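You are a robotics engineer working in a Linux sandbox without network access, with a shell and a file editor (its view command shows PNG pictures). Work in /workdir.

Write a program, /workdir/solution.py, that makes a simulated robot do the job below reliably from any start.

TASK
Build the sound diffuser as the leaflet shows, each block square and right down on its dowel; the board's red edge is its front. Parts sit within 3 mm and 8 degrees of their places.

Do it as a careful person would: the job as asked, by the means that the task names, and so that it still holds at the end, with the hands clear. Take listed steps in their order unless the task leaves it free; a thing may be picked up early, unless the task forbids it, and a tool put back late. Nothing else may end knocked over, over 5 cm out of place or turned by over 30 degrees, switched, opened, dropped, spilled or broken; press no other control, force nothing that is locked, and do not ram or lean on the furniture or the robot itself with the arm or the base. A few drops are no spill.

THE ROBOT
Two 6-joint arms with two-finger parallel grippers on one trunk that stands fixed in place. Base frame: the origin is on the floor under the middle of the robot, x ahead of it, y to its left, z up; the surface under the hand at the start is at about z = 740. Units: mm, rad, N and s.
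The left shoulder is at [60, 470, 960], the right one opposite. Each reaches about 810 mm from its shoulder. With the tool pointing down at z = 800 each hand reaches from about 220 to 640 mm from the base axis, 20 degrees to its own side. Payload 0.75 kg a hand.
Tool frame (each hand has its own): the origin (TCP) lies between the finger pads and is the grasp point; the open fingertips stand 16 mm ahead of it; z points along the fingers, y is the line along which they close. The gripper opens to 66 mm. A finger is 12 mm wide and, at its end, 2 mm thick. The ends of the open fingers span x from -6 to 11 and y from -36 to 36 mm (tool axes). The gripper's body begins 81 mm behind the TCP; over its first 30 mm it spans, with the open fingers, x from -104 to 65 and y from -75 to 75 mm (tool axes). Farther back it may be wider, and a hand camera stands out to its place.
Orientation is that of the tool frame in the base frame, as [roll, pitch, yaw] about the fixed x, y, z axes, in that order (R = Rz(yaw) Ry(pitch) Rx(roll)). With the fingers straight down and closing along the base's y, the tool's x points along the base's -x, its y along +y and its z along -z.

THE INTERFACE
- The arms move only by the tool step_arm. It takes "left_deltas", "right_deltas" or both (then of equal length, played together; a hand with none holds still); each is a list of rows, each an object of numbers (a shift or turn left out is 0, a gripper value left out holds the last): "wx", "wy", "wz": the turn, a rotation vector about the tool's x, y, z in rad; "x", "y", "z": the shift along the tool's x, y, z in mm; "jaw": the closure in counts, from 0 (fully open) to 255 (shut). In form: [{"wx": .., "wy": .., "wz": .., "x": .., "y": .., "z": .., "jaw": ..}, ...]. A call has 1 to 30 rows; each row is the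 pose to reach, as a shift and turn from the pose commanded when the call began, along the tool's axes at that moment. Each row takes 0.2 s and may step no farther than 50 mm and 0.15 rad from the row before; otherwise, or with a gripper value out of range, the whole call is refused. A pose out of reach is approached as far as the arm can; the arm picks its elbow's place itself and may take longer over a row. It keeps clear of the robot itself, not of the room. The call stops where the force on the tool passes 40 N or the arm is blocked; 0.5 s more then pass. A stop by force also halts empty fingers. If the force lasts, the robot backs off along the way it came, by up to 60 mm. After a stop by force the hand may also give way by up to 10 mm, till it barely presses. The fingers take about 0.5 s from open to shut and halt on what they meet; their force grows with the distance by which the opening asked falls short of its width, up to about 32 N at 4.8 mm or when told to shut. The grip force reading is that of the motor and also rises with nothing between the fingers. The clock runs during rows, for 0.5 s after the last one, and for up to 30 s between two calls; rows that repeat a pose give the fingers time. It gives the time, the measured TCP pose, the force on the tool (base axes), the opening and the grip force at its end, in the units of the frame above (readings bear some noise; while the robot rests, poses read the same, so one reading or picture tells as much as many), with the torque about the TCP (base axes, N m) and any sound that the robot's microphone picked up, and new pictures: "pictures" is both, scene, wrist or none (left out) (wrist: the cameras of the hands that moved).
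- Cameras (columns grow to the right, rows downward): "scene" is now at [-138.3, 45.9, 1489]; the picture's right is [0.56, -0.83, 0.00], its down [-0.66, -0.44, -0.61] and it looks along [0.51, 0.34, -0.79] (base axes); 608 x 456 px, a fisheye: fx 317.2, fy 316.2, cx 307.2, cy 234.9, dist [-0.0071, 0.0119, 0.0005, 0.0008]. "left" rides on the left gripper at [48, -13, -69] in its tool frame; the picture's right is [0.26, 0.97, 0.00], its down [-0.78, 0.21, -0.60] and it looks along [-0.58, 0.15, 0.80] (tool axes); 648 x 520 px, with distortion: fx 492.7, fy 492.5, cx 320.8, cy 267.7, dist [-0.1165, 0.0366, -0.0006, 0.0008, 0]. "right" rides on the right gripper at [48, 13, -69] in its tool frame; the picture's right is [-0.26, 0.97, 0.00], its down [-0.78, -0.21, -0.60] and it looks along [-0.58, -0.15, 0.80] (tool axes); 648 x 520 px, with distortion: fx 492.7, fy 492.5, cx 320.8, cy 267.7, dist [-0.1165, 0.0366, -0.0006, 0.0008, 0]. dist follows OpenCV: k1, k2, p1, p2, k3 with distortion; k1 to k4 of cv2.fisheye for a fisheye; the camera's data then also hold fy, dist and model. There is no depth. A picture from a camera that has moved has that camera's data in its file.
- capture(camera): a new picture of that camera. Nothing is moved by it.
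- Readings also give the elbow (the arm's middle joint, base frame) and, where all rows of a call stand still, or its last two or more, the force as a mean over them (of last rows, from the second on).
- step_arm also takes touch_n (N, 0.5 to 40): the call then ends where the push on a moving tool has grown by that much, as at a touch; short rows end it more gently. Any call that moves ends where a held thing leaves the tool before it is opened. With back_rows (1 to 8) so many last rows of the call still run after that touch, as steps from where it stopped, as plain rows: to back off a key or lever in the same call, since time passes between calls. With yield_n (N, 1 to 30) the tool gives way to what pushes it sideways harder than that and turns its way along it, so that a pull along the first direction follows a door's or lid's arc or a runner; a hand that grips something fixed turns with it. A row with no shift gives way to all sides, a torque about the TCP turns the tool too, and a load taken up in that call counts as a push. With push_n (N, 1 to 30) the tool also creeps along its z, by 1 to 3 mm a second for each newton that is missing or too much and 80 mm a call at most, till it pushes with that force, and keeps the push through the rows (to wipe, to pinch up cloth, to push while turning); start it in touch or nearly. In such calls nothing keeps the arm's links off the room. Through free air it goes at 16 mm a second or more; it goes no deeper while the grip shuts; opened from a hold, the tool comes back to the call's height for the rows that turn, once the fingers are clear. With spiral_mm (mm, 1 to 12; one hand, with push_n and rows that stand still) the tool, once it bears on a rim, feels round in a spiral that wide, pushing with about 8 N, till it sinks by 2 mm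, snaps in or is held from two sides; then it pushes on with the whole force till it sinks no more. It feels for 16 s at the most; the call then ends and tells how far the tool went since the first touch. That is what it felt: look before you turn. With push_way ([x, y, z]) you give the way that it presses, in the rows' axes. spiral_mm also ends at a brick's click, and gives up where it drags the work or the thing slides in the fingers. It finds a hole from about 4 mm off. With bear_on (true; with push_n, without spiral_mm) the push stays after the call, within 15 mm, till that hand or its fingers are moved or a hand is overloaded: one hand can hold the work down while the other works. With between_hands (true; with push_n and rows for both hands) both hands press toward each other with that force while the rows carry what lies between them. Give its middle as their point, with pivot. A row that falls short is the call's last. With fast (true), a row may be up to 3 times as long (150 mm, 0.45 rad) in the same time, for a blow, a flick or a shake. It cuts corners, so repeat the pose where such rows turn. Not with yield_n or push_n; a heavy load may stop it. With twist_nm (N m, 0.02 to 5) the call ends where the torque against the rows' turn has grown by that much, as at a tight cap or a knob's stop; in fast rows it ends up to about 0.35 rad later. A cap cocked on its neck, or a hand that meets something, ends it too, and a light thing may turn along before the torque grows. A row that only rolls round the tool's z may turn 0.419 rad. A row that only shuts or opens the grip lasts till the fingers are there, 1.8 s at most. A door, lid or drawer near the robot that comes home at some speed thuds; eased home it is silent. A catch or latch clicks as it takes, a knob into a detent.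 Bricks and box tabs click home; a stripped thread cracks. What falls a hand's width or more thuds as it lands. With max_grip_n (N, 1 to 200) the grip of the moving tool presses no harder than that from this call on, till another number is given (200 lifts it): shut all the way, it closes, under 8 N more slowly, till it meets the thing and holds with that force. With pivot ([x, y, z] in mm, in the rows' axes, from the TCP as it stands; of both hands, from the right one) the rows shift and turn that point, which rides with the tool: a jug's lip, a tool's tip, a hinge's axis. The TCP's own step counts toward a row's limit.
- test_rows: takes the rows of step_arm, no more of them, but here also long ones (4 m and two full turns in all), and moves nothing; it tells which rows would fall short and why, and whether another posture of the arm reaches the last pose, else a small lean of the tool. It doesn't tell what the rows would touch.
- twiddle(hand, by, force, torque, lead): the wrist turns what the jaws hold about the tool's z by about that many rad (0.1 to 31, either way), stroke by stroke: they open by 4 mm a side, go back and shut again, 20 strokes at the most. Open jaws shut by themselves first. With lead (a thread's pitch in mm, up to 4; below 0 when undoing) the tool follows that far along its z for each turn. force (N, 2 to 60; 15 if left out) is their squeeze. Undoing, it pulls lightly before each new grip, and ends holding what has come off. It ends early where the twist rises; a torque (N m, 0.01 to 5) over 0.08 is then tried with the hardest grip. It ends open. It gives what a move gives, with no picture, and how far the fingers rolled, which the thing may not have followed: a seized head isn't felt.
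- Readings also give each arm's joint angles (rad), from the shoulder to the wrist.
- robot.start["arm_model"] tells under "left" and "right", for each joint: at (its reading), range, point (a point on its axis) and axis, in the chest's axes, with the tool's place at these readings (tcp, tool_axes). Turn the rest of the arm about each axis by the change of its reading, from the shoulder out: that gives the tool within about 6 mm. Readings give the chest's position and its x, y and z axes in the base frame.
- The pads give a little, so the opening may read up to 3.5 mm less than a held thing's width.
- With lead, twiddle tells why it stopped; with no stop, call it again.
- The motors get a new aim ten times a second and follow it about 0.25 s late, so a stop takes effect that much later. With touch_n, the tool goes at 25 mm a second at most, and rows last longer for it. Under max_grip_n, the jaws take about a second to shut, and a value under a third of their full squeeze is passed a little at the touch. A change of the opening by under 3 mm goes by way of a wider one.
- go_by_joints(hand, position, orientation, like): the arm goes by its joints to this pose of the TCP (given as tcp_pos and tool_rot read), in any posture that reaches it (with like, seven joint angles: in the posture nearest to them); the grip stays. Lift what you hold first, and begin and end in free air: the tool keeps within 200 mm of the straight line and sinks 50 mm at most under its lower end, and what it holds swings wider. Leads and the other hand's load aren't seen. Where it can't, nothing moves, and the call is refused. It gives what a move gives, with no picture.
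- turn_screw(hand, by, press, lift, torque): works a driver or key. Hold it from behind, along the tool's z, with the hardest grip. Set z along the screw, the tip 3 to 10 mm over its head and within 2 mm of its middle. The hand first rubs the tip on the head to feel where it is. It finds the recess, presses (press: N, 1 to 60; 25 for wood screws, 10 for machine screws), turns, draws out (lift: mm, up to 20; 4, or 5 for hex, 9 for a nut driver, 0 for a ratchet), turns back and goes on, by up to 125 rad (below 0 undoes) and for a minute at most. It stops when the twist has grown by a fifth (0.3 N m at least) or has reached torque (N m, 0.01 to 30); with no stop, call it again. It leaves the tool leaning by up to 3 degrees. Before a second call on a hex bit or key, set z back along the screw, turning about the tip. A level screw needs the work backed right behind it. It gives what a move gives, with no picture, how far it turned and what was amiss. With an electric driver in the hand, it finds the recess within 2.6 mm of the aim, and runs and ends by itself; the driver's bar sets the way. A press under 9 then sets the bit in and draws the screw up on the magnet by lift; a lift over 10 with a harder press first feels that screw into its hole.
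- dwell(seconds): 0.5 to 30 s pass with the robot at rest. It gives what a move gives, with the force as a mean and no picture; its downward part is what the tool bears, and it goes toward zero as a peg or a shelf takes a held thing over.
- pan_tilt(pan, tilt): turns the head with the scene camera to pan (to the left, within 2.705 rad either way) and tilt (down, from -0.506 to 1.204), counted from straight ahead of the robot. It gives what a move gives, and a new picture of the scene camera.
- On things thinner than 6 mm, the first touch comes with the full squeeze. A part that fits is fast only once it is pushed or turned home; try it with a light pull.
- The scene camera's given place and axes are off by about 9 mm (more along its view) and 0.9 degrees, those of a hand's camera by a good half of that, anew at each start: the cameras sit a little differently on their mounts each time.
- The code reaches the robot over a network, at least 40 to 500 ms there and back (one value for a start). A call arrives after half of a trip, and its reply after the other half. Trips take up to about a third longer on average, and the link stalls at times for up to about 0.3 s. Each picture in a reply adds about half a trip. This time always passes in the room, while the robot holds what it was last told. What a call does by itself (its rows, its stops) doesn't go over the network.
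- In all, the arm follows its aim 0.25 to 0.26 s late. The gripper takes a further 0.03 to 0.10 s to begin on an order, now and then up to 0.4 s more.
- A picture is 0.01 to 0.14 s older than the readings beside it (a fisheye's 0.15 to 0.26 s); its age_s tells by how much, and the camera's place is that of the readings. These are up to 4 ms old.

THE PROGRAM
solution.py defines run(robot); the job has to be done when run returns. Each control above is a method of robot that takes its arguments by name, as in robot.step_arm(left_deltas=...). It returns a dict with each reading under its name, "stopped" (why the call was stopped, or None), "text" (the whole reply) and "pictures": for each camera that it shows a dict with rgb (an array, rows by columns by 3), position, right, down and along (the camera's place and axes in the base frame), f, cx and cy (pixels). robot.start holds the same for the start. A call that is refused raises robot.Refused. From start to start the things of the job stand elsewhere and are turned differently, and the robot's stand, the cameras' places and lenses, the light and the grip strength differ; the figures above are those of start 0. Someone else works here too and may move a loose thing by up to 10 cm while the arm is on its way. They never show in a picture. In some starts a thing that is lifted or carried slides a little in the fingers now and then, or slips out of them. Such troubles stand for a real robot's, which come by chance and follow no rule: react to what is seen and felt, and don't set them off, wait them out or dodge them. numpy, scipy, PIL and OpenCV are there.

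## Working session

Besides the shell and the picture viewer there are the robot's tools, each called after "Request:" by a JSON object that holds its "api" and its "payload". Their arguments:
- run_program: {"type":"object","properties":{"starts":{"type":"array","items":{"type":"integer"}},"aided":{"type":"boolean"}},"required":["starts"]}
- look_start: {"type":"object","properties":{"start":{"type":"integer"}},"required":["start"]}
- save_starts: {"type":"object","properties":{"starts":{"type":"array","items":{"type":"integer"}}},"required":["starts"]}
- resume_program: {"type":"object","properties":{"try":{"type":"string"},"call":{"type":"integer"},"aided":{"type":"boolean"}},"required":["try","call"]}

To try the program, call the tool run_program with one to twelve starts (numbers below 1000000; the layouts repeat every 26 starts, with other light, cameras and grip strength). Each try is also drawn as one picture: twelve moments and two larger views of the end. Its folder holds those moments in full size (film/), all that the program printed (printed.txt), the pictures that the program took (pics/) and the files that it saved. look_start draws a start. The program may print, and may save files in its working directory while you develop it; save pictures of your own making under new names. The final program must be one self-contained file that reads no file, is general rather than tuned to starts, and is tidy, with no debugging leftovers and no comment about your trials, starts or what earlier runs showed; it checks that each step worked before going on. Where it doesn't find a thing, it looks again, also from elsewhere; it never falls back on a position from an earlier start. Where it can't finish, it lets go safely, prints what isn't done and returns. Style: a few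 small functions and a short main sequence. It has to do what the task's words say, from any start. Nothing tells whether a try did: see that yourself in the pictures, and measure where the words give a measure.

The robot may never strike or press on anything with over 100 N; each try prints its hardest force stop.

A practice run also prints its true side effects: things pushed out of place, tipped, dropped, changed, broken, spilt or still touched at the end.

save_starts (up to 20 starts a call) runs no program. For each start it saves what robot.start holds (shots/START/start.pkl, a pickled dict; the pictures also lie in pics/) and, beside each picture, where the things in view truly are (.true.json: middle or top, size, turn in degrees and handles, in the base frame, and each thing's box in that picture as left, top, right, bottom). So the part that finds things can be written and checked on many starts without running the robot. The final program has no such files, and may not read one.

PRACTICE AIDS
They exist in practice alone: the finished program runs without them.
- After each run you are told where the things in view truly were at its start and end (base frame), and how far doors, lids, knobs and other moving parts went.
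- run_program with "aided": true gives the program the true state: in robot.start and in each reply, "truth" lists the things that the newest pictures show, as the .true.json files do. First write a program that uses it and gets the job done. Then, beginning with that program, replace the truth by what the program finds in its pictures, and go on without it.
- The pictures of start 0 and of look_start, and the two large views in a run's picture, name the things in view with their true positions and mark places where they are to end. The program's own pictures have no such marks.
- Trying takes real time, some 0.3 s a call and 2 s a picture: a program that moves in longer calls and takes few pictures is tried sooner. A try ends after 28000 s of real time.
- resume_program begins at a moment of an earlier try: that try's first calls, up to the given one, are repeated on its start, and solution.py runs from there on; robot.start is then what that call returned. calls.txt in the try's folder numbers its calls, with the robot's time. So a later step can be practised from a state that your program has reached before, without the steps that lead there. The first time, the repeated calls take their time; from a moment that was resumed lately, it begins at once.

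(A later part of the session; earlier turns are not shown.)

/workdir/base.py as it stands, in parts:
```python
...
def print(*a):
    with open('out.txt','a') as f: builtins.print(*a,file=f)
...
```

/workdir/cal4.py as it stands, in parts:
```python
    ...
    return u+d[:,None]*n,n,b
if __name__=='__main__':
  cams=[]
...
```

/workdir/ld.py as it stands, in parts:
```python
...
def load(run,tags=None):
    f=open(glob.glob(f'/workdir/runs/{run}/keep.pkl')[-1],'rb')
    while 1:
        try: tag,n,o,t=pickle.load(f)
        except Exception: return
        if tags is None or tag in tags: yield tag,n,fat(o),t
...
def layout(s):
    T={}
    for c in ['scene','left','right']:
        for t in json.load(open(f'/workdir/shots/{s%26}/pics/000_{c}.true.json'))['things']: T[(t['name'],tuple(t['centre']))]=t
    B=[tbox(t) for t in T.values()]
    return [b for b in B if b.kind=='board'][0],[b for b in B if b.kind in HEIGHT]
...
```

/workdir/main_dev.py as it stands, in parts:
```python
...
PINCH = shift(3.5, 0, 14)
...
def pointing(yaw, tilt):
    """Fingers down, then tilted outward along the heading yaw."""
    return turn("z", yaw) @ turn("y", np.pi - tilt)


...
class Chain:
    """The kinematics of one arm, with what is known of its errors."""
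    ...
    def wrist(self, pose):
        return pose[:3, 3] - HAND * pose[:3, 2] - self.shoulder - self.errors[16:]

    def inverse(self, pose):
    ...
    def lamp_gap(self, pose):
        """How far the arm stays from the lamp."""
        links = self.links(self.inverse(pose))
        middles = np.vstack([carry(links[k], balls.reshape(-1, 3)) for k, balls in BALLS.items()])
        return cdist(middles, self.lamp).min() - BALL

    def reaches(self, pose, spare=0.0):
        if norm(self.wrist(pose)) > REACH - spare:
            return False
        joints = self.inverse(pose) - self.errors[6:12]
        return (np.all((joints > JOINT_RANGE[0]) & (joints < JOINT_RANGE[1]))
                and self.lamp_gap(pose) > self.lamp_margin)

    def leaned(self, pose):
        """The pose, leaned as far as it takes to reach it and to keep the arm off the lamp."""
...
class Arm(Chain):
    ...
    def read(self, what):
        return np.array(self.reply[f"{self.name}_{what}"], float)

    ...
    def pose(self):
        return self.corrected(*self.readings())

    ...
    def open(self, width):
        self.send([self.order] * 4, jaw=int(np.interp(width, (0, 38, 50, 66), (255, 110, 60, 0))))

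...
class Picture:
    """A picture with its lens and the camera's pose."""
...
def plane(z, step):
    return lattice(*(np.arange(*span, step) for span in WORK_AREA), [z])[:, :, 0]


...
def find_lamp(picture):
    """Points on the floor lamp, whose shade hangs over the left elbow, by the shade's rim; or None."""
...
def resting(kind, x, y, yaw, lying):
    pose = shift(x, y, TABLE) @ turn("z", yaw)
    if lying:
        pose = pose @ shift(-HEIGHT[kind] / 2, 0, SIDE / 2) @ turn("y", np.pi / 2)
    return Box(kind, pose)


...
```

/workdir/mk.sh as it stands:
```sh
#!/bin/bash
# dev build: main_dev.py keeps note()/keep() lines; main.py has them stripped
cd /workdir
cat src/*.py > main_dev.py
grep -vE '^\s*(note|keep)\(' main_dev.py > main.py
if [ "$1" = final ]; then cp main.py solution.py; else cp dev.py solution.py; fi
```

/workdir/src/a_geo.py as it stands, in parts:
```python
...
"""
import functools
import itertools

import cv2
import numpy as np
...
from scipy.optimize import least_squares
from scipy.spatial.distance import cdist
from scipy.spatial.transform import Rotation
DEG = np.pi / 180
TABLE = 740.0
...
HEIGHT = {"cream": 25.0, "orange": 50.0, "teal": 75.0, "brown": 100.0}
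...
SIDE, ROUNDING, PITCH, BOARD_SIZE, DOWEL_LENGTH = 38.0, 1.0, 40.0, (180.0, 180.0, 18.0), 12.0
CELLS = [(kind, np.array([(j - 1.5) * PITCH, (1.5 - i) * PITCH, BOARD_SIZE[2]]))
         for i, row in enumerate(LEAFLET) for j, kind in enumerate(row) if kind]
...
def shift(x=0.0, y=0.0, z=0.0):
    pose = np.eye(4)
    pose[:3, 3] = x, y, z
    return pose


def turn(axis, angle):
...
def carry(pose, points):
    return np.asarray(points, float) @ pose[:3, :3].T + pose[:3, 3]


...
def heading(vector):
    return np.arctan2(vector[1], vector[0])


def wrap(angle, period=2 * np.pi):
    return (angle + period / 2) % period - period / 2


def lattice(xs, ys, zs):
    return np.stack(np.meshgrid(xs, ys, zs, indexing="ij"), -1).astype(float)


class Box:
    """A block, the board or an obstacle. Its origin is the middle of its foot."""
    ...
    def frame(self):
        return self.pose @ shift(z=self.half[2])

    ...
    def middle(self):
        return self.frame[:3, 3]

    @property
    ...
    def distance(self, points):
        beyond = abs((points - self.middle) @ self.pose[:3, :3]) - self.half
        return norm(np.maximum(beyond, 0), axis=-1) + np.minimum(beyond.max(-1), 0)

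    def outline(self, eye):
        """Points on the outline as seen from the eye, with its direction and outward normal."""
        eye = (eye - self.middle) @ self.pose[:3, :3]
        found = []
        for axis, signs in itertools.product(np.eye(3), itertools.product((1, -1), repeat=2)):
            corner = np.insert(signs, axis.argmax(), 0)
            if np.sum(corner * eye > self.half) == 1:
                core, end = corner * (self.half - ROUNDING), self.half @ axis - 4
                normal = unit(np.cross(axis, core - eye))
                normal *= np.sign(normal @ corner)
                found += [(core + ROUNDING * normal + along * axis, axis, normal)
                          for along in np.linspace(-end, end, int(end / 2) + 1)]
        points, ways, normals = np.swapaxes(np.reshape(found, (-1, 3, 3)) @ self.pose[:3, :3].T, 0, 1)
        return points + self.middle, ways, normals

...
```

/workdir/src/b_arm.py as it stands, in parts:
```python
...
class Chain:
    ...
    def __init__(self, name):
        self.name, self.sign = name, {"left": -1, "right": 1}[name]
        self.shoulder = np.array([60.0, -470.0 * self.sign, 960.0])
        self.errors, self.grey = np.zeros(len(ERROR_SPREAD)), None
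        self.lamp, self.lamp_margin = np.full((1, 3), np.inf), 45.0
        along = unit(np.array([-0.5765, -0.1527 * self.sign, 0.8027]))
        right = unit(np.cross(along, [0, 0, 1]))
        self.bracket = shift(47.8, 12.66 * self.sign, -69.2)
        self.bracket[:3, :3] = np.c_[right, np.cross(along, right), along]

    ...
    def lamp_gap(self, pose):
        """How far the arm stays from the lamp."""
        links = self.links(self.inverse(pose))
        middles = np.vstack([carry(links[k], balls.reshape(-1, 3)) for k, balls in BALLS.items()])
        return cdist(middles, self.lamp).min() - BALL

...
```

```bash
cd /workdir && cat > src/e_plan.py <<'EOF'
# ---------------------------------------------------------------- planning

GRIP_DEPTH = {"cream": 12.0, "orange": 15.0, "teal": 15.0, "brown": 15.0}
Hold = collections.namedtuple("Hold", "cost arm block tool width rise")


@functools.cache
def hand_points(width):
    """Points on the outside of the fingers, the rail, the two cameras and the wrist."""
    parts = [lattice((-33, -11, 11, 33), np.linspace(-75, 75, 9), (-81, -111)),
             lattice((41, 65), (-26, 0, 26), (-62, -88)),
             lattice((-107, -81, -55), (-22, 0, 22), (-98, -140)),
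             lattice((-35, 0, 35), (-35, 0, 35), (-140, -170, -200))]
    for back in (0, 3, 7, 11, 15, 20, 25, 30, 37, 45, 55, 65, 80):
        low, high, inner, outer = (np.interp(back, (0, 30, 65), values) for values in (
            (-1.3, -12, -24), (8.4, 19, 31), (0, 3, 6), (2.7, 15.3, 23)))
        ys = np.outer((1, -1), (width / 2 + inner, width / 2 + outer)).ravel()
        parts.append(lattice(np.linspace(low, high, 5), ys, [15.5 - back]))
    return np.vstack([part.reshape(-1, 3) for part in parts])


def clearance(points, things):
    return np.min([thing.distance(points) for thing in things] + [points[..., 2] - TABLE], axis=0)


def fences(ground):
    """Boxes that stand for the leaflets behind the job's ground and the other kit to its right."""
    (near, right), far = ground.min(0), ground[:, 0].max()
    return [Box("leaflet", shift(far + 10, 0, TABLE) @ turn("y", 24 * DEG) @ shift(50), (100, 1000, 350)),
            Box("kit", shift(near + 200, right - 210, TABLE), (600, 400, 70)),
            Box("kit", shift(near + 310, right - 215, TABLE), (400, 400, 110))]


def rate_hold(arm, block, tool, things):
    """The hold with its cost and the best opening, or None where the arm or the hand has no room."""
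    near = [thing.top for thing in things if thing.kind in HEIGHT and thing.distance(block.pose[:3, 3]) < 31]
    rise = max(near + [block.pose[2, 3] + DOWEL_LENGTH]) - block.pose[2, 3] + 12
    if not all(arm.reaches(shift(z=up) @ tool, 4) for up in (0, rise)):
        return None
    options = []
    for width in (46, 50, 55, 60):
        points = hand_points(width)
        room = (clearance(carry(tool, points), things) + 0.03 * (points[:, 2] - 15)).min()
        options.append((min(room, (width - SIDE) / 2), width))
    room, width = max(options)
    if room < 2.5:
        return None
    loaded = np.vstack([hand_points(width), carry(inv(tool), block.surface())])
    for up in (30, 60, 90):
        raised = shift(z=rise + up) @ tool
        if not arm.reaches(raised) and clearance(carry(arm.leaned(raised), loaded), things).min() < 4:
            return None
    twist, pitch, roll = arm.inverse(tool)[3:]
    cost = (14 / room + (np.arccos(np.clip(-tool[2, 2], -1, 1)) / 0.6) ** 2 + (twist / 1.2) ** 2
            + (roll / 2.2) ** 2 + (0.3 / pitch) ** 2 + 15 / arm.lamp_gap(tool))
    return Hold(cost, arm, block, tool, width, rise)


def holds(arms, block, things, slants=range(-180, 180, 6), skews=(0,)):
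    """The best hold on the block for each arm and each slant of the fingers to the block's axis."""
    things = [thing for thing in things if thing is not block and thing.distance(block.middle) < 230]
    pinch, best = block.pose @ shift(z=HEIGHT[block.kind] - GRIP_DEPTH[block.kind]), {}
    for arm, slant, side, skew in itertools.product(arms, slants, range(0, 360, 90), skews):
        tool = pinch @ pointing((side + skew) * DEG, slant * DEG) @ inv(PINCH)
        hold = tool[2, 2] < -0.39 and rate_hold(arm, block, tool, things)
        if hold:
            hold = hold._replace(cost=hold.cost + abs(skew) / 3)
            best[arm, slant] = min(hold, best.get((arm, slant), hold), key=lambda each: each.cost)
    return best


def free_spots(block, things, ground):
    """Places on the job's ground with room round them, those handy for both arms first."""
    grid = plane(TABLE + 10, 15).reshape(-1, 3)
    sides = ConvexHull(ground).equations
    grid = grid[(grid[:, :2] @ sides[:, :2].T + sides[:, 2]).max(1) < -22]
    room = np.min([thing.distance(grid) for thing in things if thing is not block], axis=0)
    cost = norm(grid[:, :2] - [370, 50], axis=1) - 3 * np.minimum(room, 70)
    spots = []
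    for point in grid[room > 40][cost[room > 40].argsort()]:
        if all(norm(point - spot) > 40 for spot in spots):
            spots.append(point)
    return spots


def extend(routes, ends):
    """The cheapest way on from any route (cost, moves, holds at its end) by one of the holds in ends."""
    options = [(cost + start[key].cost + ends[key].cost + 3, moves + [(start[key], ends[key])], ends)
               for cost, moves, start in routes for key in start if key in ends]
    return min(options, key=lambda route: route[0], default=(np.inf, [], {}))


def stopovers(arms, block, things, spots, lying):
    """The holds on the block for each way of putting it down at each spot."""
    things = [thing for thing in things if thing is not block]
    for spot in spots:
        for yaw in range(0, 360, 45) if lying else (0, -20, 20):
            stop = resting(block.kind, *spot[:2], heading(spot - arms[0].shoulder) + yaw * DEG, lying)
            yield holds(arms, stop, things)


def plan(arms, blocks, seat, things, ground):
    """The first move (the holds for taking and for putting) on the best way of a block to the seat."""
    ends = {key: hold._replace(cost=hold.cost + (key[1] / 20) ** 2)
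            for key, hold in holds(arms[:1], seat, things, range(0, 55, 6)).items()}
    floor = min((hold.cost for hold in ends.values()), default=np.inf)
    routes = [extend([(0, [], holds(arms[:1], block, things))], ends) for block in blocks]
    if min(route[0] for route in routes) > floor + 12:
        for block in blocks:
            start = (0, [], holds(arms, block, things, skews=(0, -9, 9, -17, 17, -25, 25)))
            stops = stopovers(arms, block, things, free_spots(block, things, ground)[:6], False)
            routes.append(extend([extend([start], stop) for stop in stops], ends))
    return min(routes, key=lambda route: route[0])


EOF
python3 - <<'EOF'
s=open('/workdir/src/a_geo.py').read()
s=s.replace("import functools","import collections\nimport functools").replace("from scipy.spatial.distance","from scipy.spatial import ConvexHull\nfrom scipy.spatial.distance")
s=s.replace('''    def outline(self''','''    def surface(self):
        return carry(self.frame, lattice(*[(-1, 0, 1)] * 3).reshape(-1, 3) * self.half)

    def outline(self''')
open('/workdir/src/a_geo.py','w').write(s)
EOF
./mk.sh; cat > lamps.py <<'EOF'
from ld import *
LP={}
for s in range(26):
    if s==23: continue
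    g=glob.glob(f'runs/008_start{s}')
    N=[];M.note=lambda *a:N.append(a)
    S=next(load(g[0][5:],('scene',)))[2] if g else Picture(pickle.load(open(f'shots/{s}/start.pkl','rb'))['pictures']['scene'])
    L=find_lamp(S); ok=N[0][2]>.38 or g
    LP[s]=L if ok else LP[0]-LP[0][:48].mean(0)+[layout(s)[0].middle[0]-245,405,1302]
    print(s,N[0][1][:2],bool(ok),end='; ')
pickle.dump(LP,open('lamps.pkl','wb'))
EOF
python3 lamps.py; cat > simplan.py <<'EOF'
from ld import *
import time
LP=pickle.load(open('lamps.pkl','rb'))
def sim(s):
    board,B=layout(s); arms=[Chain('left'),Chain('right')]; arms[0].lamp=LP[s]; arms[0].lamp_margin=25
    ground=np.vstack([b.surface() for b in B+[board]])[:,:2]; F=fences(ground); seated=[]; out=[]; t=time.time()
    for kind in HEIGHT:
        for place in sorted([p for k,p in CELLS if k==kind],key=lambda p:-norm(carry(board.pose,p)-arms[0].shoulder)):
            seat=Box(kind,board.pose@shift(*place))
            cost,moves,_=plan(arms,[b for b in B if b.kind==kind],seat,B+[board]+F+seated,ground)
            if not moves:
                b=[b for b in B if b.kind==kind][0]
                out.append(f'{kind[0].upper()}:FAIL{b.middle[:2].astype(int)}'+('' if holds(arms[:1],seat,B+[board]+F+seated,range(0,55,6)) else 'seat')); B.remove(b)
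            else:
                out.append(kind[0].upper()+':'+'>'.join(f'{a.arm.name[0]}{np.arcsin(-a.tool[2,0])/DEG:.0f}' for a,b in moves)+f'({cost:.0f})'); B.remove(moves[0][0].block)
            seated.append(seat)
    return f'{s} {time.time()-t:.0f}s '+' '.join(out).replace('-0','0')
if __name__=='__main__':
    import multiprocessing as mp
    for r in mp.Pool(2).imap(sim,[int(a) for a in sys.argv[1:]] or [s for s in range(26) if s!=23]): print(r,flush=True)
EOF
OMP_NUM_THREADS=1 python3 simplan.py
```

```text
0 [301. 427.] True; 1 [287. 415.] False; 2 [250. 416.] True; 3 [244. 417.] True; 4 [343. 343.] False; 5 [242. 462.] True; 6 [254. 419.] True; 7 [299. 403.] True; 8 [391. 334.] False; 9 [257. 427.] True; 10 [314. 396.] True; 11 [285. 412.] True; 12 [321. 419.] True; 13 [300. 417.] True; 14 [270. 459.] True; 15 [256. 406.] False; 16 [260. 421.] True; 17 [264. 409.] True; 18 [318. 411.] True; 19 [299. 411.] False; 20 [352. 371.] False; 21 [311. 419.] True; 22 [246. 416.] True; 24 [326. 327.] False; 25 [331. 426.] True; 0 53s C:FAIL[404 267]seat C:l0(6) C:l0(7) C:l12(7) O:l24(9) O:r-6>l18(13) O:l-24>l0(20) T:l30(12) T:l18(8) T:l12(7) T:l0(7) B:l30(12) B:l36(13) B:r-42>l12(17) B:r42>l6(26)
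1 96s C:l30(11) C:l0(6) C:l0(6) C:l0(7) O:r0>l18(15) O:l-6>l12(20) O:FAIL[545 -91] T:l24(10) T:l12(7) T:l6(7) T:l6(7) B:l18(8) B:r24>l18(15) B:r-54>l6(23) B:r36>l0(23)
2 51s C:l0(6) C:l0(6) C:l6(7) C:FAIL[479 347] O:l18(9) O:l30(13) O:FAIL[ 561 -124] T:l18(8) T:l0(6) T:l6(8) T:l18(9) B:l30(11) B:l12(9) B:r36>l0(15) B:r54>l12(25)
3 96s C:l24(9) C:l0(6) C:l0(7) C:l6(7) O:l30(12) O:l-24>l6(17) O:l-30>l0(18) T:l18(9) T:l6(7) T:l18(9) T:l30(12) B:l18(8) B:l24>l6(13) B:r30>l0(14) B:r42>l0(17)
4 75s C:l24(10) C:l0(7) C:l12(9) C:r-12>l0(13) O:l18(8) O:l12(7) O:FAIL[ 545 -121] T:l18(9) T:l6(6) T:l6(7) T:l6(8) B:l36(14) B:r48>l12(18) B:l-42>l6(18) B:r-48>l0(21)
5 25s C:l0(6) C:l0(6) C:l6(7) C:l-30>l6(25) O:l6(7) O:l12(9) O:r18>l0(13) T:l0(6) T:l0(7) T:l12(9) T:l30(13) B:l0(7) B:l12(7) B:l30(12) B:r-36>l0(19)
6 41s C:l12(7) C:l0(6) C:l0(7) C:l18(10) O:l12(8) O:l30(13) O:r0>l0(19) T:l12(7) T:l6(7) T:l18(9) T:l30(13) B:l6(8) B:l18(8) B:r30>l0(14) B:r-48>l0(18)
7 70s C:l48(19) C:l0(7) C:l0(9) C:r-18>l6(13) O:r0>l18(13) O:r18>l12(15) O:FAIL[652 322] T:l24(10) T:l12(7) T:l6(7) T:l30(11) B:l18(9) B:l30(10) B:r-48>l6(21) B:FAIL[679  23]
8 29s C:l48(22) C:l0(6) C:l0(7) C:l24(12) O:l18(9) O:l12(7) O:l36(14) T:l24(10) T:l12(7) T:l6(7) T:l6(8) B:l24(10) B:l30(10) B:r42>l6(16) B:r-36>l0(18)
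9 59s C:l24(9) C:l0(6) C:l0(6) C:l0(7) O:l12(8) O:r-12>l6(12) O:r-24>l0(17) T:l18(8) T:l0(7) T:l12(8) T:l18(10) B:l12(7) B:l36(13) B:r18>l0(13) B:r36>l0(15)
10 68s C:l42(16) C:l0(6) C:l0(7) C:l6(10) O:r-12>l18(14) O:l-6>l12(13) O:FAIL[ 551 -119] T:l24(10) T:l12(7) T:l6(7) T:l6(7) B:l18(9) B:l30(10) B:r30>l6(14) B:r48>l0(21)
11 87s C:FAIL[371 271]seat C:l6(6) C:l18(10) C:r-18>l0(13) O:l30(10) O:r-12>l18(14) O:l-24>l0(21) T:l30(12) T:l18(8) T:l12(7) T:l0(7) B:l24(10) B:r24>l18(15) B:r30>l12(21) B:r48>l6(21)
12 64s C:FAIL[338 204]seat C:l6(6) C:l0(6) C:l0(7) O:r-12>l24(15) O:l18(8) O:r12>l0(15) T:l30(11) T:l18(8) T:l12(7) T:l6(7) B:l24(10) B:l36(12) B:r24>l12(14) B:r42>l6(16)
13 44s C:l30(11) C:l0(6) C:l0(6) C:l0(7) O:l18(8) O:r-6>l12(15) O:r-6>l0(22) T:l24(10) T:l12(7) T:l6(7) T:l6(7) B:l18(8) B:l24(9) B:r42>l6(24) B:FAIL[661  58]
14 21s C:l12(7) C:l0(6) C:l0(6) C:l0(7) O:l18(8) O:l0(8) O:r6>l0(12) T:l12(7) T:l6(7) T:l0(7) T:l18(9) B:l6(7) B:l12(7) B:l36(14) B:r12>l0(12)
15 86s C:l6(7) C:l6(8) C:l12(11) C:FAIL[433 342] O:r-12>l0(12) O:r0>l0(13) O:l-18>l0(25) T:l6(6) T:l0(7) T:l42(17) T:l-24>l30(20) B:l18(10) B:l30(11) B:r24>l12(15) B:r-54>l24(23)
16 43s C:l12(7) C:l0(6) C:l0(7) C:l0(7) O:l6(7) O:l18(8) O:r-12>l0(13) T:l6(6) T:l12(8) T:l12(10) T:l30(13) B:l0(7) B:l24(9) B:r36>l0(15) B:r36>l0(22)
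17 74s C:l30(11) C:l0(6) C:l0(8) C:l-42>l0(26) O:r0>l18(14) O:r-6>l12(15) O:l6(10) T:l24(9) T:l12(8) T:l24(11) T:l-30>l6(15) B:l18(9) B:l30(11) B:r30>l6(15) B:r36>l0(15)
Still running in the background as job /tmp/bash_jobs.1000/f3972406c80e (pid 2841).
```

```bash
cd /workdir && kill -- -$(cat /tmp/bash_jobs.1000/f3972406c80e/pid) 2>/dev/null; python3 - <<'EOF'
s=open('/workdir/src/e_plan.py').read()
a=s.index("def rate_hold(")
s=s[:a]+'''def rate_hold(arm, block, tool, things, loose):
    """The hold with its cost, opening and the loose blocks in its way; None where there is no room."""
    if not arm.reaches(tool, 4):
        return None
    foot = block.pose[:3, 3]
    rise = max([thing.top - foot[2] for thing in things if thing.kind in HEIGHT and thing.distance(foot) < 31]
               + [DOWEL_LENGTH]) + 12
    if not arm.reaches(shift(z=rise) @ tool, 4):
        return None
    points = np.array([hand_points(width) for width in OPENINGS])
    room = (distances(carry(tool, points), things) + 0.03 * (points[..., 2] - 15)).min(-1)
    loaded = np.vstack([points[1], carry(inv(tool), block.surface())])
    for raised in (shift(z=rise + up) @ tool for up in (30, 70)):
        if not arm.reaches(raised):
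            room = np.minimum(room, distances(carry(arm.leaned(raised), loaded), things).min(-1)[:, None] - 2)
    in_way = (room < 3.5) & np.array([[thing in loose] for thing in things])
    room = np.minimum(np.where(in_way, np.inf, room).min(0), (OPENINGS - SIDE) / 2)
    costs = np.where(room > 2.5, 16 / np.maximum(room - 1, 1) + 8 * in_way.sum(0), np.inf)
    best, (twist, pitch, roll) = costs.argmin(), arm.inverse(tool)[3:]
    cost = (costs[best] + 6 * (1 + tool[2, 2]) + (twist / 1.2) ** 2 + (roll / 2.2) ** 2 + (0.3 / pitch) ** 2
            + 20 / arm.lamp_gap(tool))
    blockers = list(itertools.compress(things, in_way[:, best]))
    return Hold(cost, arm, block, tool, OPENINGS[best], rise, blockers) if cost < np.inf else None


def extend(routes, ends):
    """The cheapest way on from any of the routes to a place that is given by its holds."""
    return min((Route(route.cost + hold.cost + ends[key].cost + 3, route.holds + [hold, ends[key]], ends)
                for route in routes for key, hold in route.onward.items() if key in ends),
               key=by_cost, default=NO_ROUTE)


def cheapest(holds):
    return min((hold.cost for hold in holds.values()), default=np.inf)


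class Planner:
    """Plans a move: a hold that takes a block and one that puts it down. Loose blocks may be moved."""

    def __init__(self, arms, things, loose, ground):
        self.arms, self.things, self.loose, self.ground = arms, things, loose, ground

    def without(self, block):
        return Planner(self.arms, [thing for thing in self.things if thing is not block], self.loose, self.ground)

    def sparing(self, block):
        return Planner(self.arms, self.things, [other for other in self.loose if other is not block], self.ground)

    def holds(self, block, arms, slants=range(-180, 180, 6), skews=(0,)):
        """The best hold on the block for each arm and each slant of the fingers to the block's axis."""
        things = [thing for thing in self.things if thing is not block and thing.distance(block.middle) < 210]
        pinch, best = block.pose @ shift(z=HEIGHT[block.kind] - GRIP_DEPTH[block.kind]), {}
        for slant, side, skew in itertools.product(slants, range(0, 360, 90), skews):
            tool = pinch @ pointing((side + skew) * DEG, slant * DEG) @ inv(PINCH)
            for arm in arms if tool[2, 2] < -0.39 else ():
                hold = rate_hold(arm, block, tool, things, self.loose)
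                if hold:
                    hold = hold._replace(cost=hold.cost + abs(skew) / 3)
                    best[arm, slant] = min(hold, best.get((arm, slant), hold), key=by_cost)
        return best

    def start(self, block):
        """The holds on a block where it is; askew ones too, if it is hard to reach."""
        holds = self.holds(block, self.arms)
        if cheapest(holds) > 7:
            holds = self.holds(block, self.arms, skews=(0, -8, 8, -16, 16, -24, 24))
        return Route(0, [], holds)

    def stops(self, block, count, lying=False):
        """Ways to put the block down on free ground, at spots that are handy for both arms."""
        grid, sides = plane(TABLE + 10, 12).reshape(-1, 3), ConvexHull(self.ground).equations
        grid = grid[(grid[:, :2] @ sides[:, :2].T + sides[:, 2]).max(1) < -22]
        room = distances(grid, [thing for thing in self.without(block).things if thing.kind != "table"]).min(0)
        cost, spots = norm(grid[:, :2] - [370, 60], axis=1) - 4 * np.minimum(room, 75), []
        for point in grid[room > 40][cost[room > 40].argsort()]:
            if len(spots) < count and all(norm(point - spot) > 45 for spot in spots):
                spots.append(point)
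        return [resting(block.kind, *spot[:2], heading(spot - self.arms[0].shoulder) + yaw * DEG, lying)
                for spot in spots for yaw in (range(0, 360, 45) if lying else (0, -25, 25))]

    def route(self, block, seats, stopovers):
        """The cheapest route of the block to one of the seats, with so many stops on the table."""
        others = self.without(block)
        routes = [self.start(block) if stopovers else Route(0, [], self.holds(block, self.arms[:1], SLANTS))]
        for remaining in range(stopovers, 0, -1):
            stops = self.stops(block, 5) + (self.stops(block, 3, True) if remaining > 1 or not block.upright else [])
            routes = [extend(routes, others.holds(stop, self.arms)) for stop in stops]
        ends = [{key: hold._replace(cost=hold.cost + (key[1] / 20) ** 2)
                 for key, hold in others.holds(seat, self.arms[:1], SLANTS).items()} for seat in seats]
        return min((extend(routes, each) for each in ends), key=by_cost)

    def toward(self, blocks, seats):
        """The next move toward seating one of the blocks, or None."""
        best = NO_ROUTE
        for stopovers, fair in enumerate((16, 60, 80, 100)):
            best = min([best] + [self.route(block, seats, stopovers) for block in blocks], key=by_cost)
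            if best.cost < fair:
                return self.begin(best.holds, [], lambda planner: planner.toward(blocks, seats))
        return None

    def aside(self, block, reserved):
        """The next move toward setting the block down somewhere handy, clear of the reserved holds."""
        start, others, best = self.start(block), self.without(block), NO_ROUTE
        taken = [np.vstack([carry(hold.tool, hand_points(hold.width)), hold.block.surface()]) for hold in reserved]
        for stop in self.stops(block, 8, abs(block.pose[2, 2]) < 0.7):
            if all(stop.distance(points).min() > 12 for points in taken):
                route = extend([start], others.holds(stop, self.arms))
                later = cheapest({key: hold for key, hold in route.onward.items() if key[0] is self.arms[0]})
                best = min(best, route._replace(cost=route.cost + min(later, 30) / 2), key=by_cost)
        return self.begin(best.holds, reserved, lambda planner: planner.aside(block, reserved)) if best.holds else None

    def begin(self, holds, reserved, replan):
        """A route's first move, or the move that clears its way."""
        for blocker in [blocker for hold in holds for blocker in hold.blockers][:1]:
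            return self.sparing(holds[0].block).aside(blocker, reserved + holds) or replan(self.sparing(blocker))
        return holds[:2]

    def rescue(self, seats):
        """The next move toward fetching a block that would be shut in once the seats are filled."""
        fixed = [thing for thing in self.things if thing not in self.loose]
        for block in self.loose:
            now, later = (Planner(self.arms, things, [], self.ground) for things in (fixed, fixed + seats))
            cost = cheapest(later.start(block).onward)
            move = cost > 10 and cost > cheapest(now.start(block).onward) + 3 and self.aside(block, [])
            if move:
                return move
        return None


'''
s=s.replace('''Hold = collections.namedtuple("Hold", "cost arm block tool width rise")
''','''OPENINGS = np.array([46.0, 52.0, 60.0])
SLANTS = range(0, 49, 6)
Hold = collections.namedtuple("Hold", "cost arm block tool width rise blockers")
Route = collections.namedtuple("Route", "cost holds onward")
NO_ROUTE = Route(np.inf, [], {})
by_cost = operator.attrgetter("cost")
''')
a=s.index("def clearance(");b=s.index("def fences(")
s=s[:a]+'''def distances(points, things):
    return np.array([thing.distance(points) for thing in things])


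'''+s[b:]
s=s.replace('''    """Boxes that stand for the leaflets behind the job's ground and the other kit to its right."""''','''    """Boxes for the table, the leaflets behind the job's ground and the other kit to its right."""''')
s=s.replace('''    return [Box("leaflet"''','''    return [Box("table", shift(500, 0, TABLE - 400), (2000, 2000, 400)),
            Box("leaflet"''')
open('/workdir/src/e_plan.py','w').write(s)
s=open('/workdir/src/a_geo.py').read()
s=s.replace("import itertools\n","import itertools\nimport operator\n")
s=s.replace('''        beyond = abs((points - self.middle) @ self.pose[:3, :3]) - self.half
        return norm(np.maximum(beyond, 0), axis=-1) + np.minimum(beyond.max(-1), 0)
''','''        beyond = np.maximum(abs((points - self.middle) @ self.pose[:3, :3]) - self.half, 0)
        return np.sqrt(beyond ** 2 @ np.ones(3))
''').replace("        return self.frame[:3, 3]\n","        return self.pose[:3, 3] + self.half[2] * self.pose[:3, 2]\n")
open('/workdir/src/a_geo.py','w').write(s)
s=open('/workdir/src/b_arm.py').read()
s=s.replace('''        links = self.links(self.inverse(pose))
        middles''','''        if self.lamp is None or max(pose[1, 3], (self.wrist(pose) + self.shoulder)[1]) < 100:
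            return np.inf
        links = self.links(self.inverse(pose))
        middles''').replace("np.full((1, 3), np.inf), 45.0","None, 45.0")
open('/workdir/src/b_arm.py','w').write(s)
EOF
./mk.sh; cat > simplan.py <<'EOF'
from ld import *
import time
LP=pickle.load(open('lamps.pkl','rb'))
def sim(s):
    board,B=layout(s); arms=[Chain('left'),Chain('right')]; arms[0].lamp=LP[s]; arms[0].lamp_margin=25
    ground=np.vstack([b.surface() for b in B+[board]])[:,:2]; F=fences(ground); seated=[]; out=[]; t=time.time()
    for kind in HEIGHT:
        seats=[Box(kind,board.pose@shift(*p)) for k,p in CELLS if k==kind]; first=True
        far=lambda b:norm(b.middle-arms[0].shoulder)
        while seats and len(out)<40:
            P=Planner(arms,B+[board]+F+seated,B,ground)
            free=[a for a in seats if not any(norm(a.middle-b.middle)<60 and far(b)>far(a) for b in seats)]
            mv=first and P.rescue(seats); first=bool(mv)
            mv=mv or P.toward([b for b in B if b.kind==kind],free)
            if not mv:
                b=[b for b in B if b.kind==kind][0]
                out.append(f'{kind[0].upper()}:FAIL{b.middle[:2].astype(int)}'); B.remove(b); seated.append(seats.pop()); continue
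            a,b=mv; B.remove(a.block); sk=wrap(heading(a.tool[:,1])-heading(a.block.pose[:,1]),np.pi/2)/DEG
            ins=b.block in seats
            out.append('!'*first+(kind[0].upper() if ins else a.block.kind[0]+a.arm.name[0])+f'{round(np.arcsin(-a.tool[2,0])/DEG)}'+(f's{sk:.0f}' if abs(sk)>1 else '')+(f'({a.cost:.0f},{b.cost:.0f})' if max(a.cost,b.cost)>5.5 else ''))
            if ins: seats.remove(b.block); seated.append(b.block)
            else: B.append(b.block)
    return f'{s} {time.time()-t:.0f}s n{len(out)} '+' '.join(out)
if __name__=='__main__':
    import multiprocessing as mp
    for r in mp.Pool(2).imap(sim,[int(a) for a in sys.argv[1:]] or [s for s in range(26) if s!=23]): print(r,flush=True)
EOF
export OMP_NUM_THREADS=1; timeout 570 python3 simplan.py
```

```text
0 24s n21 C0 C0 C12 br30 C36(5,7) or-6 O18 or-12 O12 bl30 O30 T18 T30(4,7) T12 T6 B12 B18 br-42 B24 br-36s-24(15,3) B6
1 40s n21 C0 C0 C0 C30 or0 O0 ol12s-16(12,2) O12 tl-18 O:FAIL[545 -91] T12 T24 T6 T6 B12 br24 B18 br-54s8(8,5) B18 br36s-16(13,3) B0
2 37s n19 C0 C0 C6 bl-6 C24(9,5) O18 or-6 O0 O:FAIL[ 561 -124] T0 T6 T6 T18 B6 B18 br36 B0 bl60s-8(9,6) B30(3,6)
3 20s n18 C0 C0 C12 C24 O30(3,6) O30(7,7) tl-12 O18 T6 T18 T0 T18 B18 B24(3,6) br30 B6 br42 B0
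4 26s n19 C0 C6 C12 cr-12 C24 O12 O18 O:FAIL[ 545 -121] T6 T18 T6 T6 B36(4,7) br48 B12 bl-42(6,4) B12 br-48s8(8,4) B0
5 15s n18 C0 C0 C6 tl-12 C24 O6 O12 or18 O12 T0 T0 T0 T30(4,6) B0 B12 B30(3,7) br-42s8(8,4) B0
6 17s n19 C0 C6 C12 C18 O12 or-12 O0 or0s16(9,2) O6 T0 T12 T18 T30(4,7) B0 B18 br30 B6 br48 B0
7 22s n22 C0 C0 C0(6,2) br18 C30 or0 O0 or18 O12 bl6 ol6 O18 !bl60s-16(11,6) T12 T24 T6 T6 B6 B12 B18 br-48s8(7,4) B0
8 18s n19 C0 C0 C0 or12 br24 C30 O12 O24 O36(3,9) T12 T24 T6 T6 B6 B24 br42 B18 br-36(8,3) B0
9 21s n19 C0 C0 C0 C24 O6 or-12 O0 or24s-8(9,2) O12 T6 T18 T0 T18(6,3) B12 B36(3,7) br18 B12 br36 B0
10 27s n22 C0 C6 C24 tl0 br18 C30 bl6 O12 or-12 O24 or-24s24(15,3) O24(2,6) T12 T24 T6 T6 B6 B12 br30 B18 br-48s8(8,4) B0
11 18s n20 C0 C6 C18 br24 C36(4,7) O30 or-12 O0 ol24s-24(11,2) O18 T18 T30(4,7) T12 T6 B12 B18 br30s-8(12,3) B24 br54s-8(8,5) B6
12 21s n20 C0 C6 C0 br24 C36(6,7) O12 or-12 O18 or6 O24 T18 T30(3,6) T12 T6 B12 B18 br24 B24 br42 B6
13 17s n19 C0 C0 C0 C30 O18 or-6(6,2) O0 or-6s-24(11,2) O12 !bl-54s-8(8,4) T12 T24 T6 T6 B6 B12 B24 br42s16(13,3) B0
14 9s n17 C0 C0 C0 C12 O18 O0 or6 O0 T0 T12 T0 T18 B0 B12 B36(3,9) br12 B0
15 30s n24 C0 C6 C12(7,3) tl-30 cl42(6,5) C12 or-12 O0 or0 O0 tl-24 ol-18 O0 T0 T6 T12(3,6) tl-24 T30(4,6) B12 B30(3,7) br24 B12 br-54 B24(2,6)
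16 13s n18 C0 C0 C0 C12 O6 O18 or-12 O0 T0 T12 T12(7,3) T30(5,6) B0 B24 br36 B0 br-36s16(10,3) B0
17 25s n22 C0 C12 C0 tl12 tl-24 C30 O6(7,3) or-6 O18 or-6 O18 T12 T24 T6 tl-30 T6 B12 B36(3,7) br30 B18 br36 B0
18 19s n20 C6 C0 C12 C30(8,6) O18 or-12 O0 ol18s8(9,2) O12 T6 T18 T6 T6 !bl42(6,4) B12 B12 br24 B12 br36 B0
19 47s n18 C0 C0 C30(6,6) cr-30s-16(12,3) C0 O0 or0 O6 O:FAIL[568 -78] T0 T12 T12 T24 B18 B36(3,7) bl54(5,6) B6 B:FAIL[634 -81]
20 19s n21 C0 C0 C18 br24 cl-24 C30 O24 or-12 O0 or6 O12 T12 T24 T6 T6 B6 B12 br24(8,2) B18 bl54s-16(10,5) B0
21 31s n19 C0 C0 C0 br24 C36(4,7) O12(6,3) or6 O18 or12 O24 T18 T30(4,7) T12 T6 B12 B18 br60s24(15,6) B24 B:FAIL[ 657 -104]
22 21s n20 C0 C0 C24 tl-18 C36(5,7) O12 O0 or-12s8(8,2) O18 T6 T18 T6 tl-18 T6 B0 B24 br24 B12 br48 B0
24 23s n20 C0 C6 C0 bl-36 C36(5,7) O18 tl0 O0 or6 O24 T18 T30(3,7) T12 T6 B12 B18 br48s8(7,5) B24 br30s-8(11,3) B6
25 15s n18 C0 C6 C0 C0 O0 O36(4,8) or12 O0 T0 T0 T12 T18 B0 B36(3,7) br-42 B0 br24s-8(14,2) B0
```

```bash
cd /workdir && python3 - <<'EOF'
s=open('simplan.py').read()
s=s.replace('''                out.append(f'{kind[0].upper()}:FAIL''','''                sh=lambda H:[(k[0].name[0],k[1],round(h.cost,1).item(),[(x.kind[0],*x.middle[:2].astype(int).tolist()) for x in h.blockers]) for k,h in sorted(H.items(),key=lambda kh:kh[1].cost)[:3]]
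                print(s,'start',sh(P.start(b).onward),'\\n  seat',sh(P.holds(free[0],arms[:1],SLANTS)),'\\n  stops',[x.middle[:2].astype(int).tolist() for x in P.stops(b,5)[::3]],ground.min(0),ground.max(0))
                for x in B:
                    if x is not b and norm(x.middle-b.middle)<130: print('   nb',x.kind,x.middle[:2],sh(P.sparing(b).start(x).onward))
                out.append(f'{kind[0].upper()}:FAIL''')
open('simplan.py','w').write(s)
EOF
export OMP_NUM_THREADS=1; timeout 570 python3 simplan.py 1 2 4 19 21 | cut -c1-220
```

```text
1 57s n21 C0 C0 C0 C30 or0 O0 ol12s-16(12,2) O12 tl-18 O:FAIL[545 -91] T12 T24 T6 T6 B12 br24 B18 br-54s8(8,5) B18 br36s-16(13,3) B0
2 57s n19 C0 C0 C6 bl-6 C24(9,5) O18 or-6 O0 O:FAIL[ 561 -124] T0 T6 T6 T18 B6 B18 br36 B0 bl60s-8(9,6) B30(3,6)
4 38s n19 C0 C6 C12 cr-12 C24 O12 O18 O:FAIL[ 545 -121] T6 T18 T6 T6 B36(4,7) br48 B12 bl-42(6,4) B12 br-48s8(8,4) B0
19 56s n18 C0 C0 C30(6,6) cr-30s-16(12,3) C0 O0 or0 O6 O:FAIL[568 -78] T0 T12 T12 T24 B18 B36(3,7) bl54(5,6) B6 B:FAIL[634 -81]
2 start [] 
  seat [('l', 12, 2.8, []), ('l', 18, 3.2, []), ('l', 24, 3.7, [])] 
  stops [[338, 66], [374, 102], [374, 150], [362, 198], [446, -90]] [ 272.67 -143.65] [670.58 367.88]
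   nb brown [573. -37.] [('r', 36, 3.3, []), ('r', -36, 3.9, []), ('r', -42, 4.3, [])]
19 start [] 
  seat [('l', 12, 1.9, []), ('l', 18, 2.2, []), ('l', 24, 2.5, [])] 
  stops [[338, 54], [338, 6], [386, 6], [338, 246], [374, -42]] [ 314.21 -107.07] [675.07 340.73]
   nb brown [545. -15.] [('r', 30, 2.7, []), ('l', 36, 3.1, []), ('r', -24, 3.5, [])]
   nb brown [645.  14.] [('l', 48, 9.0, []), ('l', -48, 10.1, []), ('l', 54, 13.0, [('b', 545, -15)])]
   nb brown [634. -81.] []
19 start [] 
  seat [('l', 0, 2.8, []), ('l', 6, 3.0, []), ('l', 12, 3.3, [])] 
  stops [[338, 54], [338, 6], [338, 102], [374, -30], [338, 150]] [ 314.21 -107.07] [675.07 340.73]
21 34s n19 C0 C0 C0 br24 C36(4,7) O12(6,3) or6 O18 or12 O24 T18 T30(4,7) T12 T6 B12 B18 br60s24(15,6) B24 B:FAIL[ 657 -104]
```

```bash
cd /workdir && python3 - <<'EOF'
s=open('/workdir/src/e_plan.py').read()
a=s.index('            Box("kit"');b=s.index("def rate_hold(")
s=s[:a]+'''            *(Box("kit", shift(near + back + 300, right - aside - 200, TABLE), (600, 400, height))
              for back, aside, height in ((30, 17, 50), (-100, 28, 68), (110, 38, 108)))]


'''+s[b:]
open('/workdir/src/e_plan.py','w').write(s)
EOF
./mk.sh
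export OMP_NUM_THREADS=1; timeout 570 python3 simplan.py 1 2 4 19 21 0 10 13 25 6| cut -c1-220
```

```text
1 34s n21 C0 C0 C0 C30 or-6 O0 or-12s-8(6,2) O12 ol12s-16(12,2) O18 T12 T24 T6 T6 B12 br24 B18 br30 B18 br-54s8(8,5) B0
2 35s n20 C0 C0 C6 bl-6 C24(9,5) O18 or6 O0 or-12 O12 T0 T6 T6 T18 B6 B18 br36 B0 bl60s-8(9,6) B30(3,6)
4 25s n19 C0 C6 C12 C36(5,8) O12 O18 or-6 O6 T6 T18 T6 T6 B36(4,7) br48 B12 bl-42(6,4) B12 br-48s8(8,4) B0
19 25s n21 C0 C0 C24(6,4) cl-24 C0 O0 or-6 O6 br30 or18s8(7,2) O12 T0 T12 T12 T24 B0 B18 br30 B6 bl54(5,6) B0
21 20s n20 C0 C0 C0 br24 C36(4,7) O12(6,3) or6 O18 or-6 O24 T18 T30(4,7) T12 T6 B12 B18 br36s-8(7,3) B24 br60s24(14,6) B6
0 25s n21 C0 C0 C12 br30 C36(5,7) or0 O18 or-12 O12 bl30 O30 T18 T30(4,7) T12 T6 B12 B18 br24 B24 br-42 B6
10 27s n22 C0 C6 C24 tl0 br18 C30 bl6 O12 or-6 O24 or6 O24(2,6) T12 T24 T6 T6 B6 B12 br30 B18 br-48s8(8,4) B0
13 17s n19 C0 C0 C0 C30 O18 or6 O0 or0 O12 !bl-54s-8(8,4) T12 T24 T6 T6 B6 B12 B24 br42s16(9,3) B0
25 13s n18 C0 C6 C0 C0 O0 O36(4,8) or12 O0 T0 T0 T12 T18 B0 B36(3,7) br18 B0 br-42 B0
6 12s n18 C0 C6 C12 C18 O12 O30(3,6) or-6 O6 T0 T12 T18 T30(4,7) B0 B18 br30 B6 br48 B0
```

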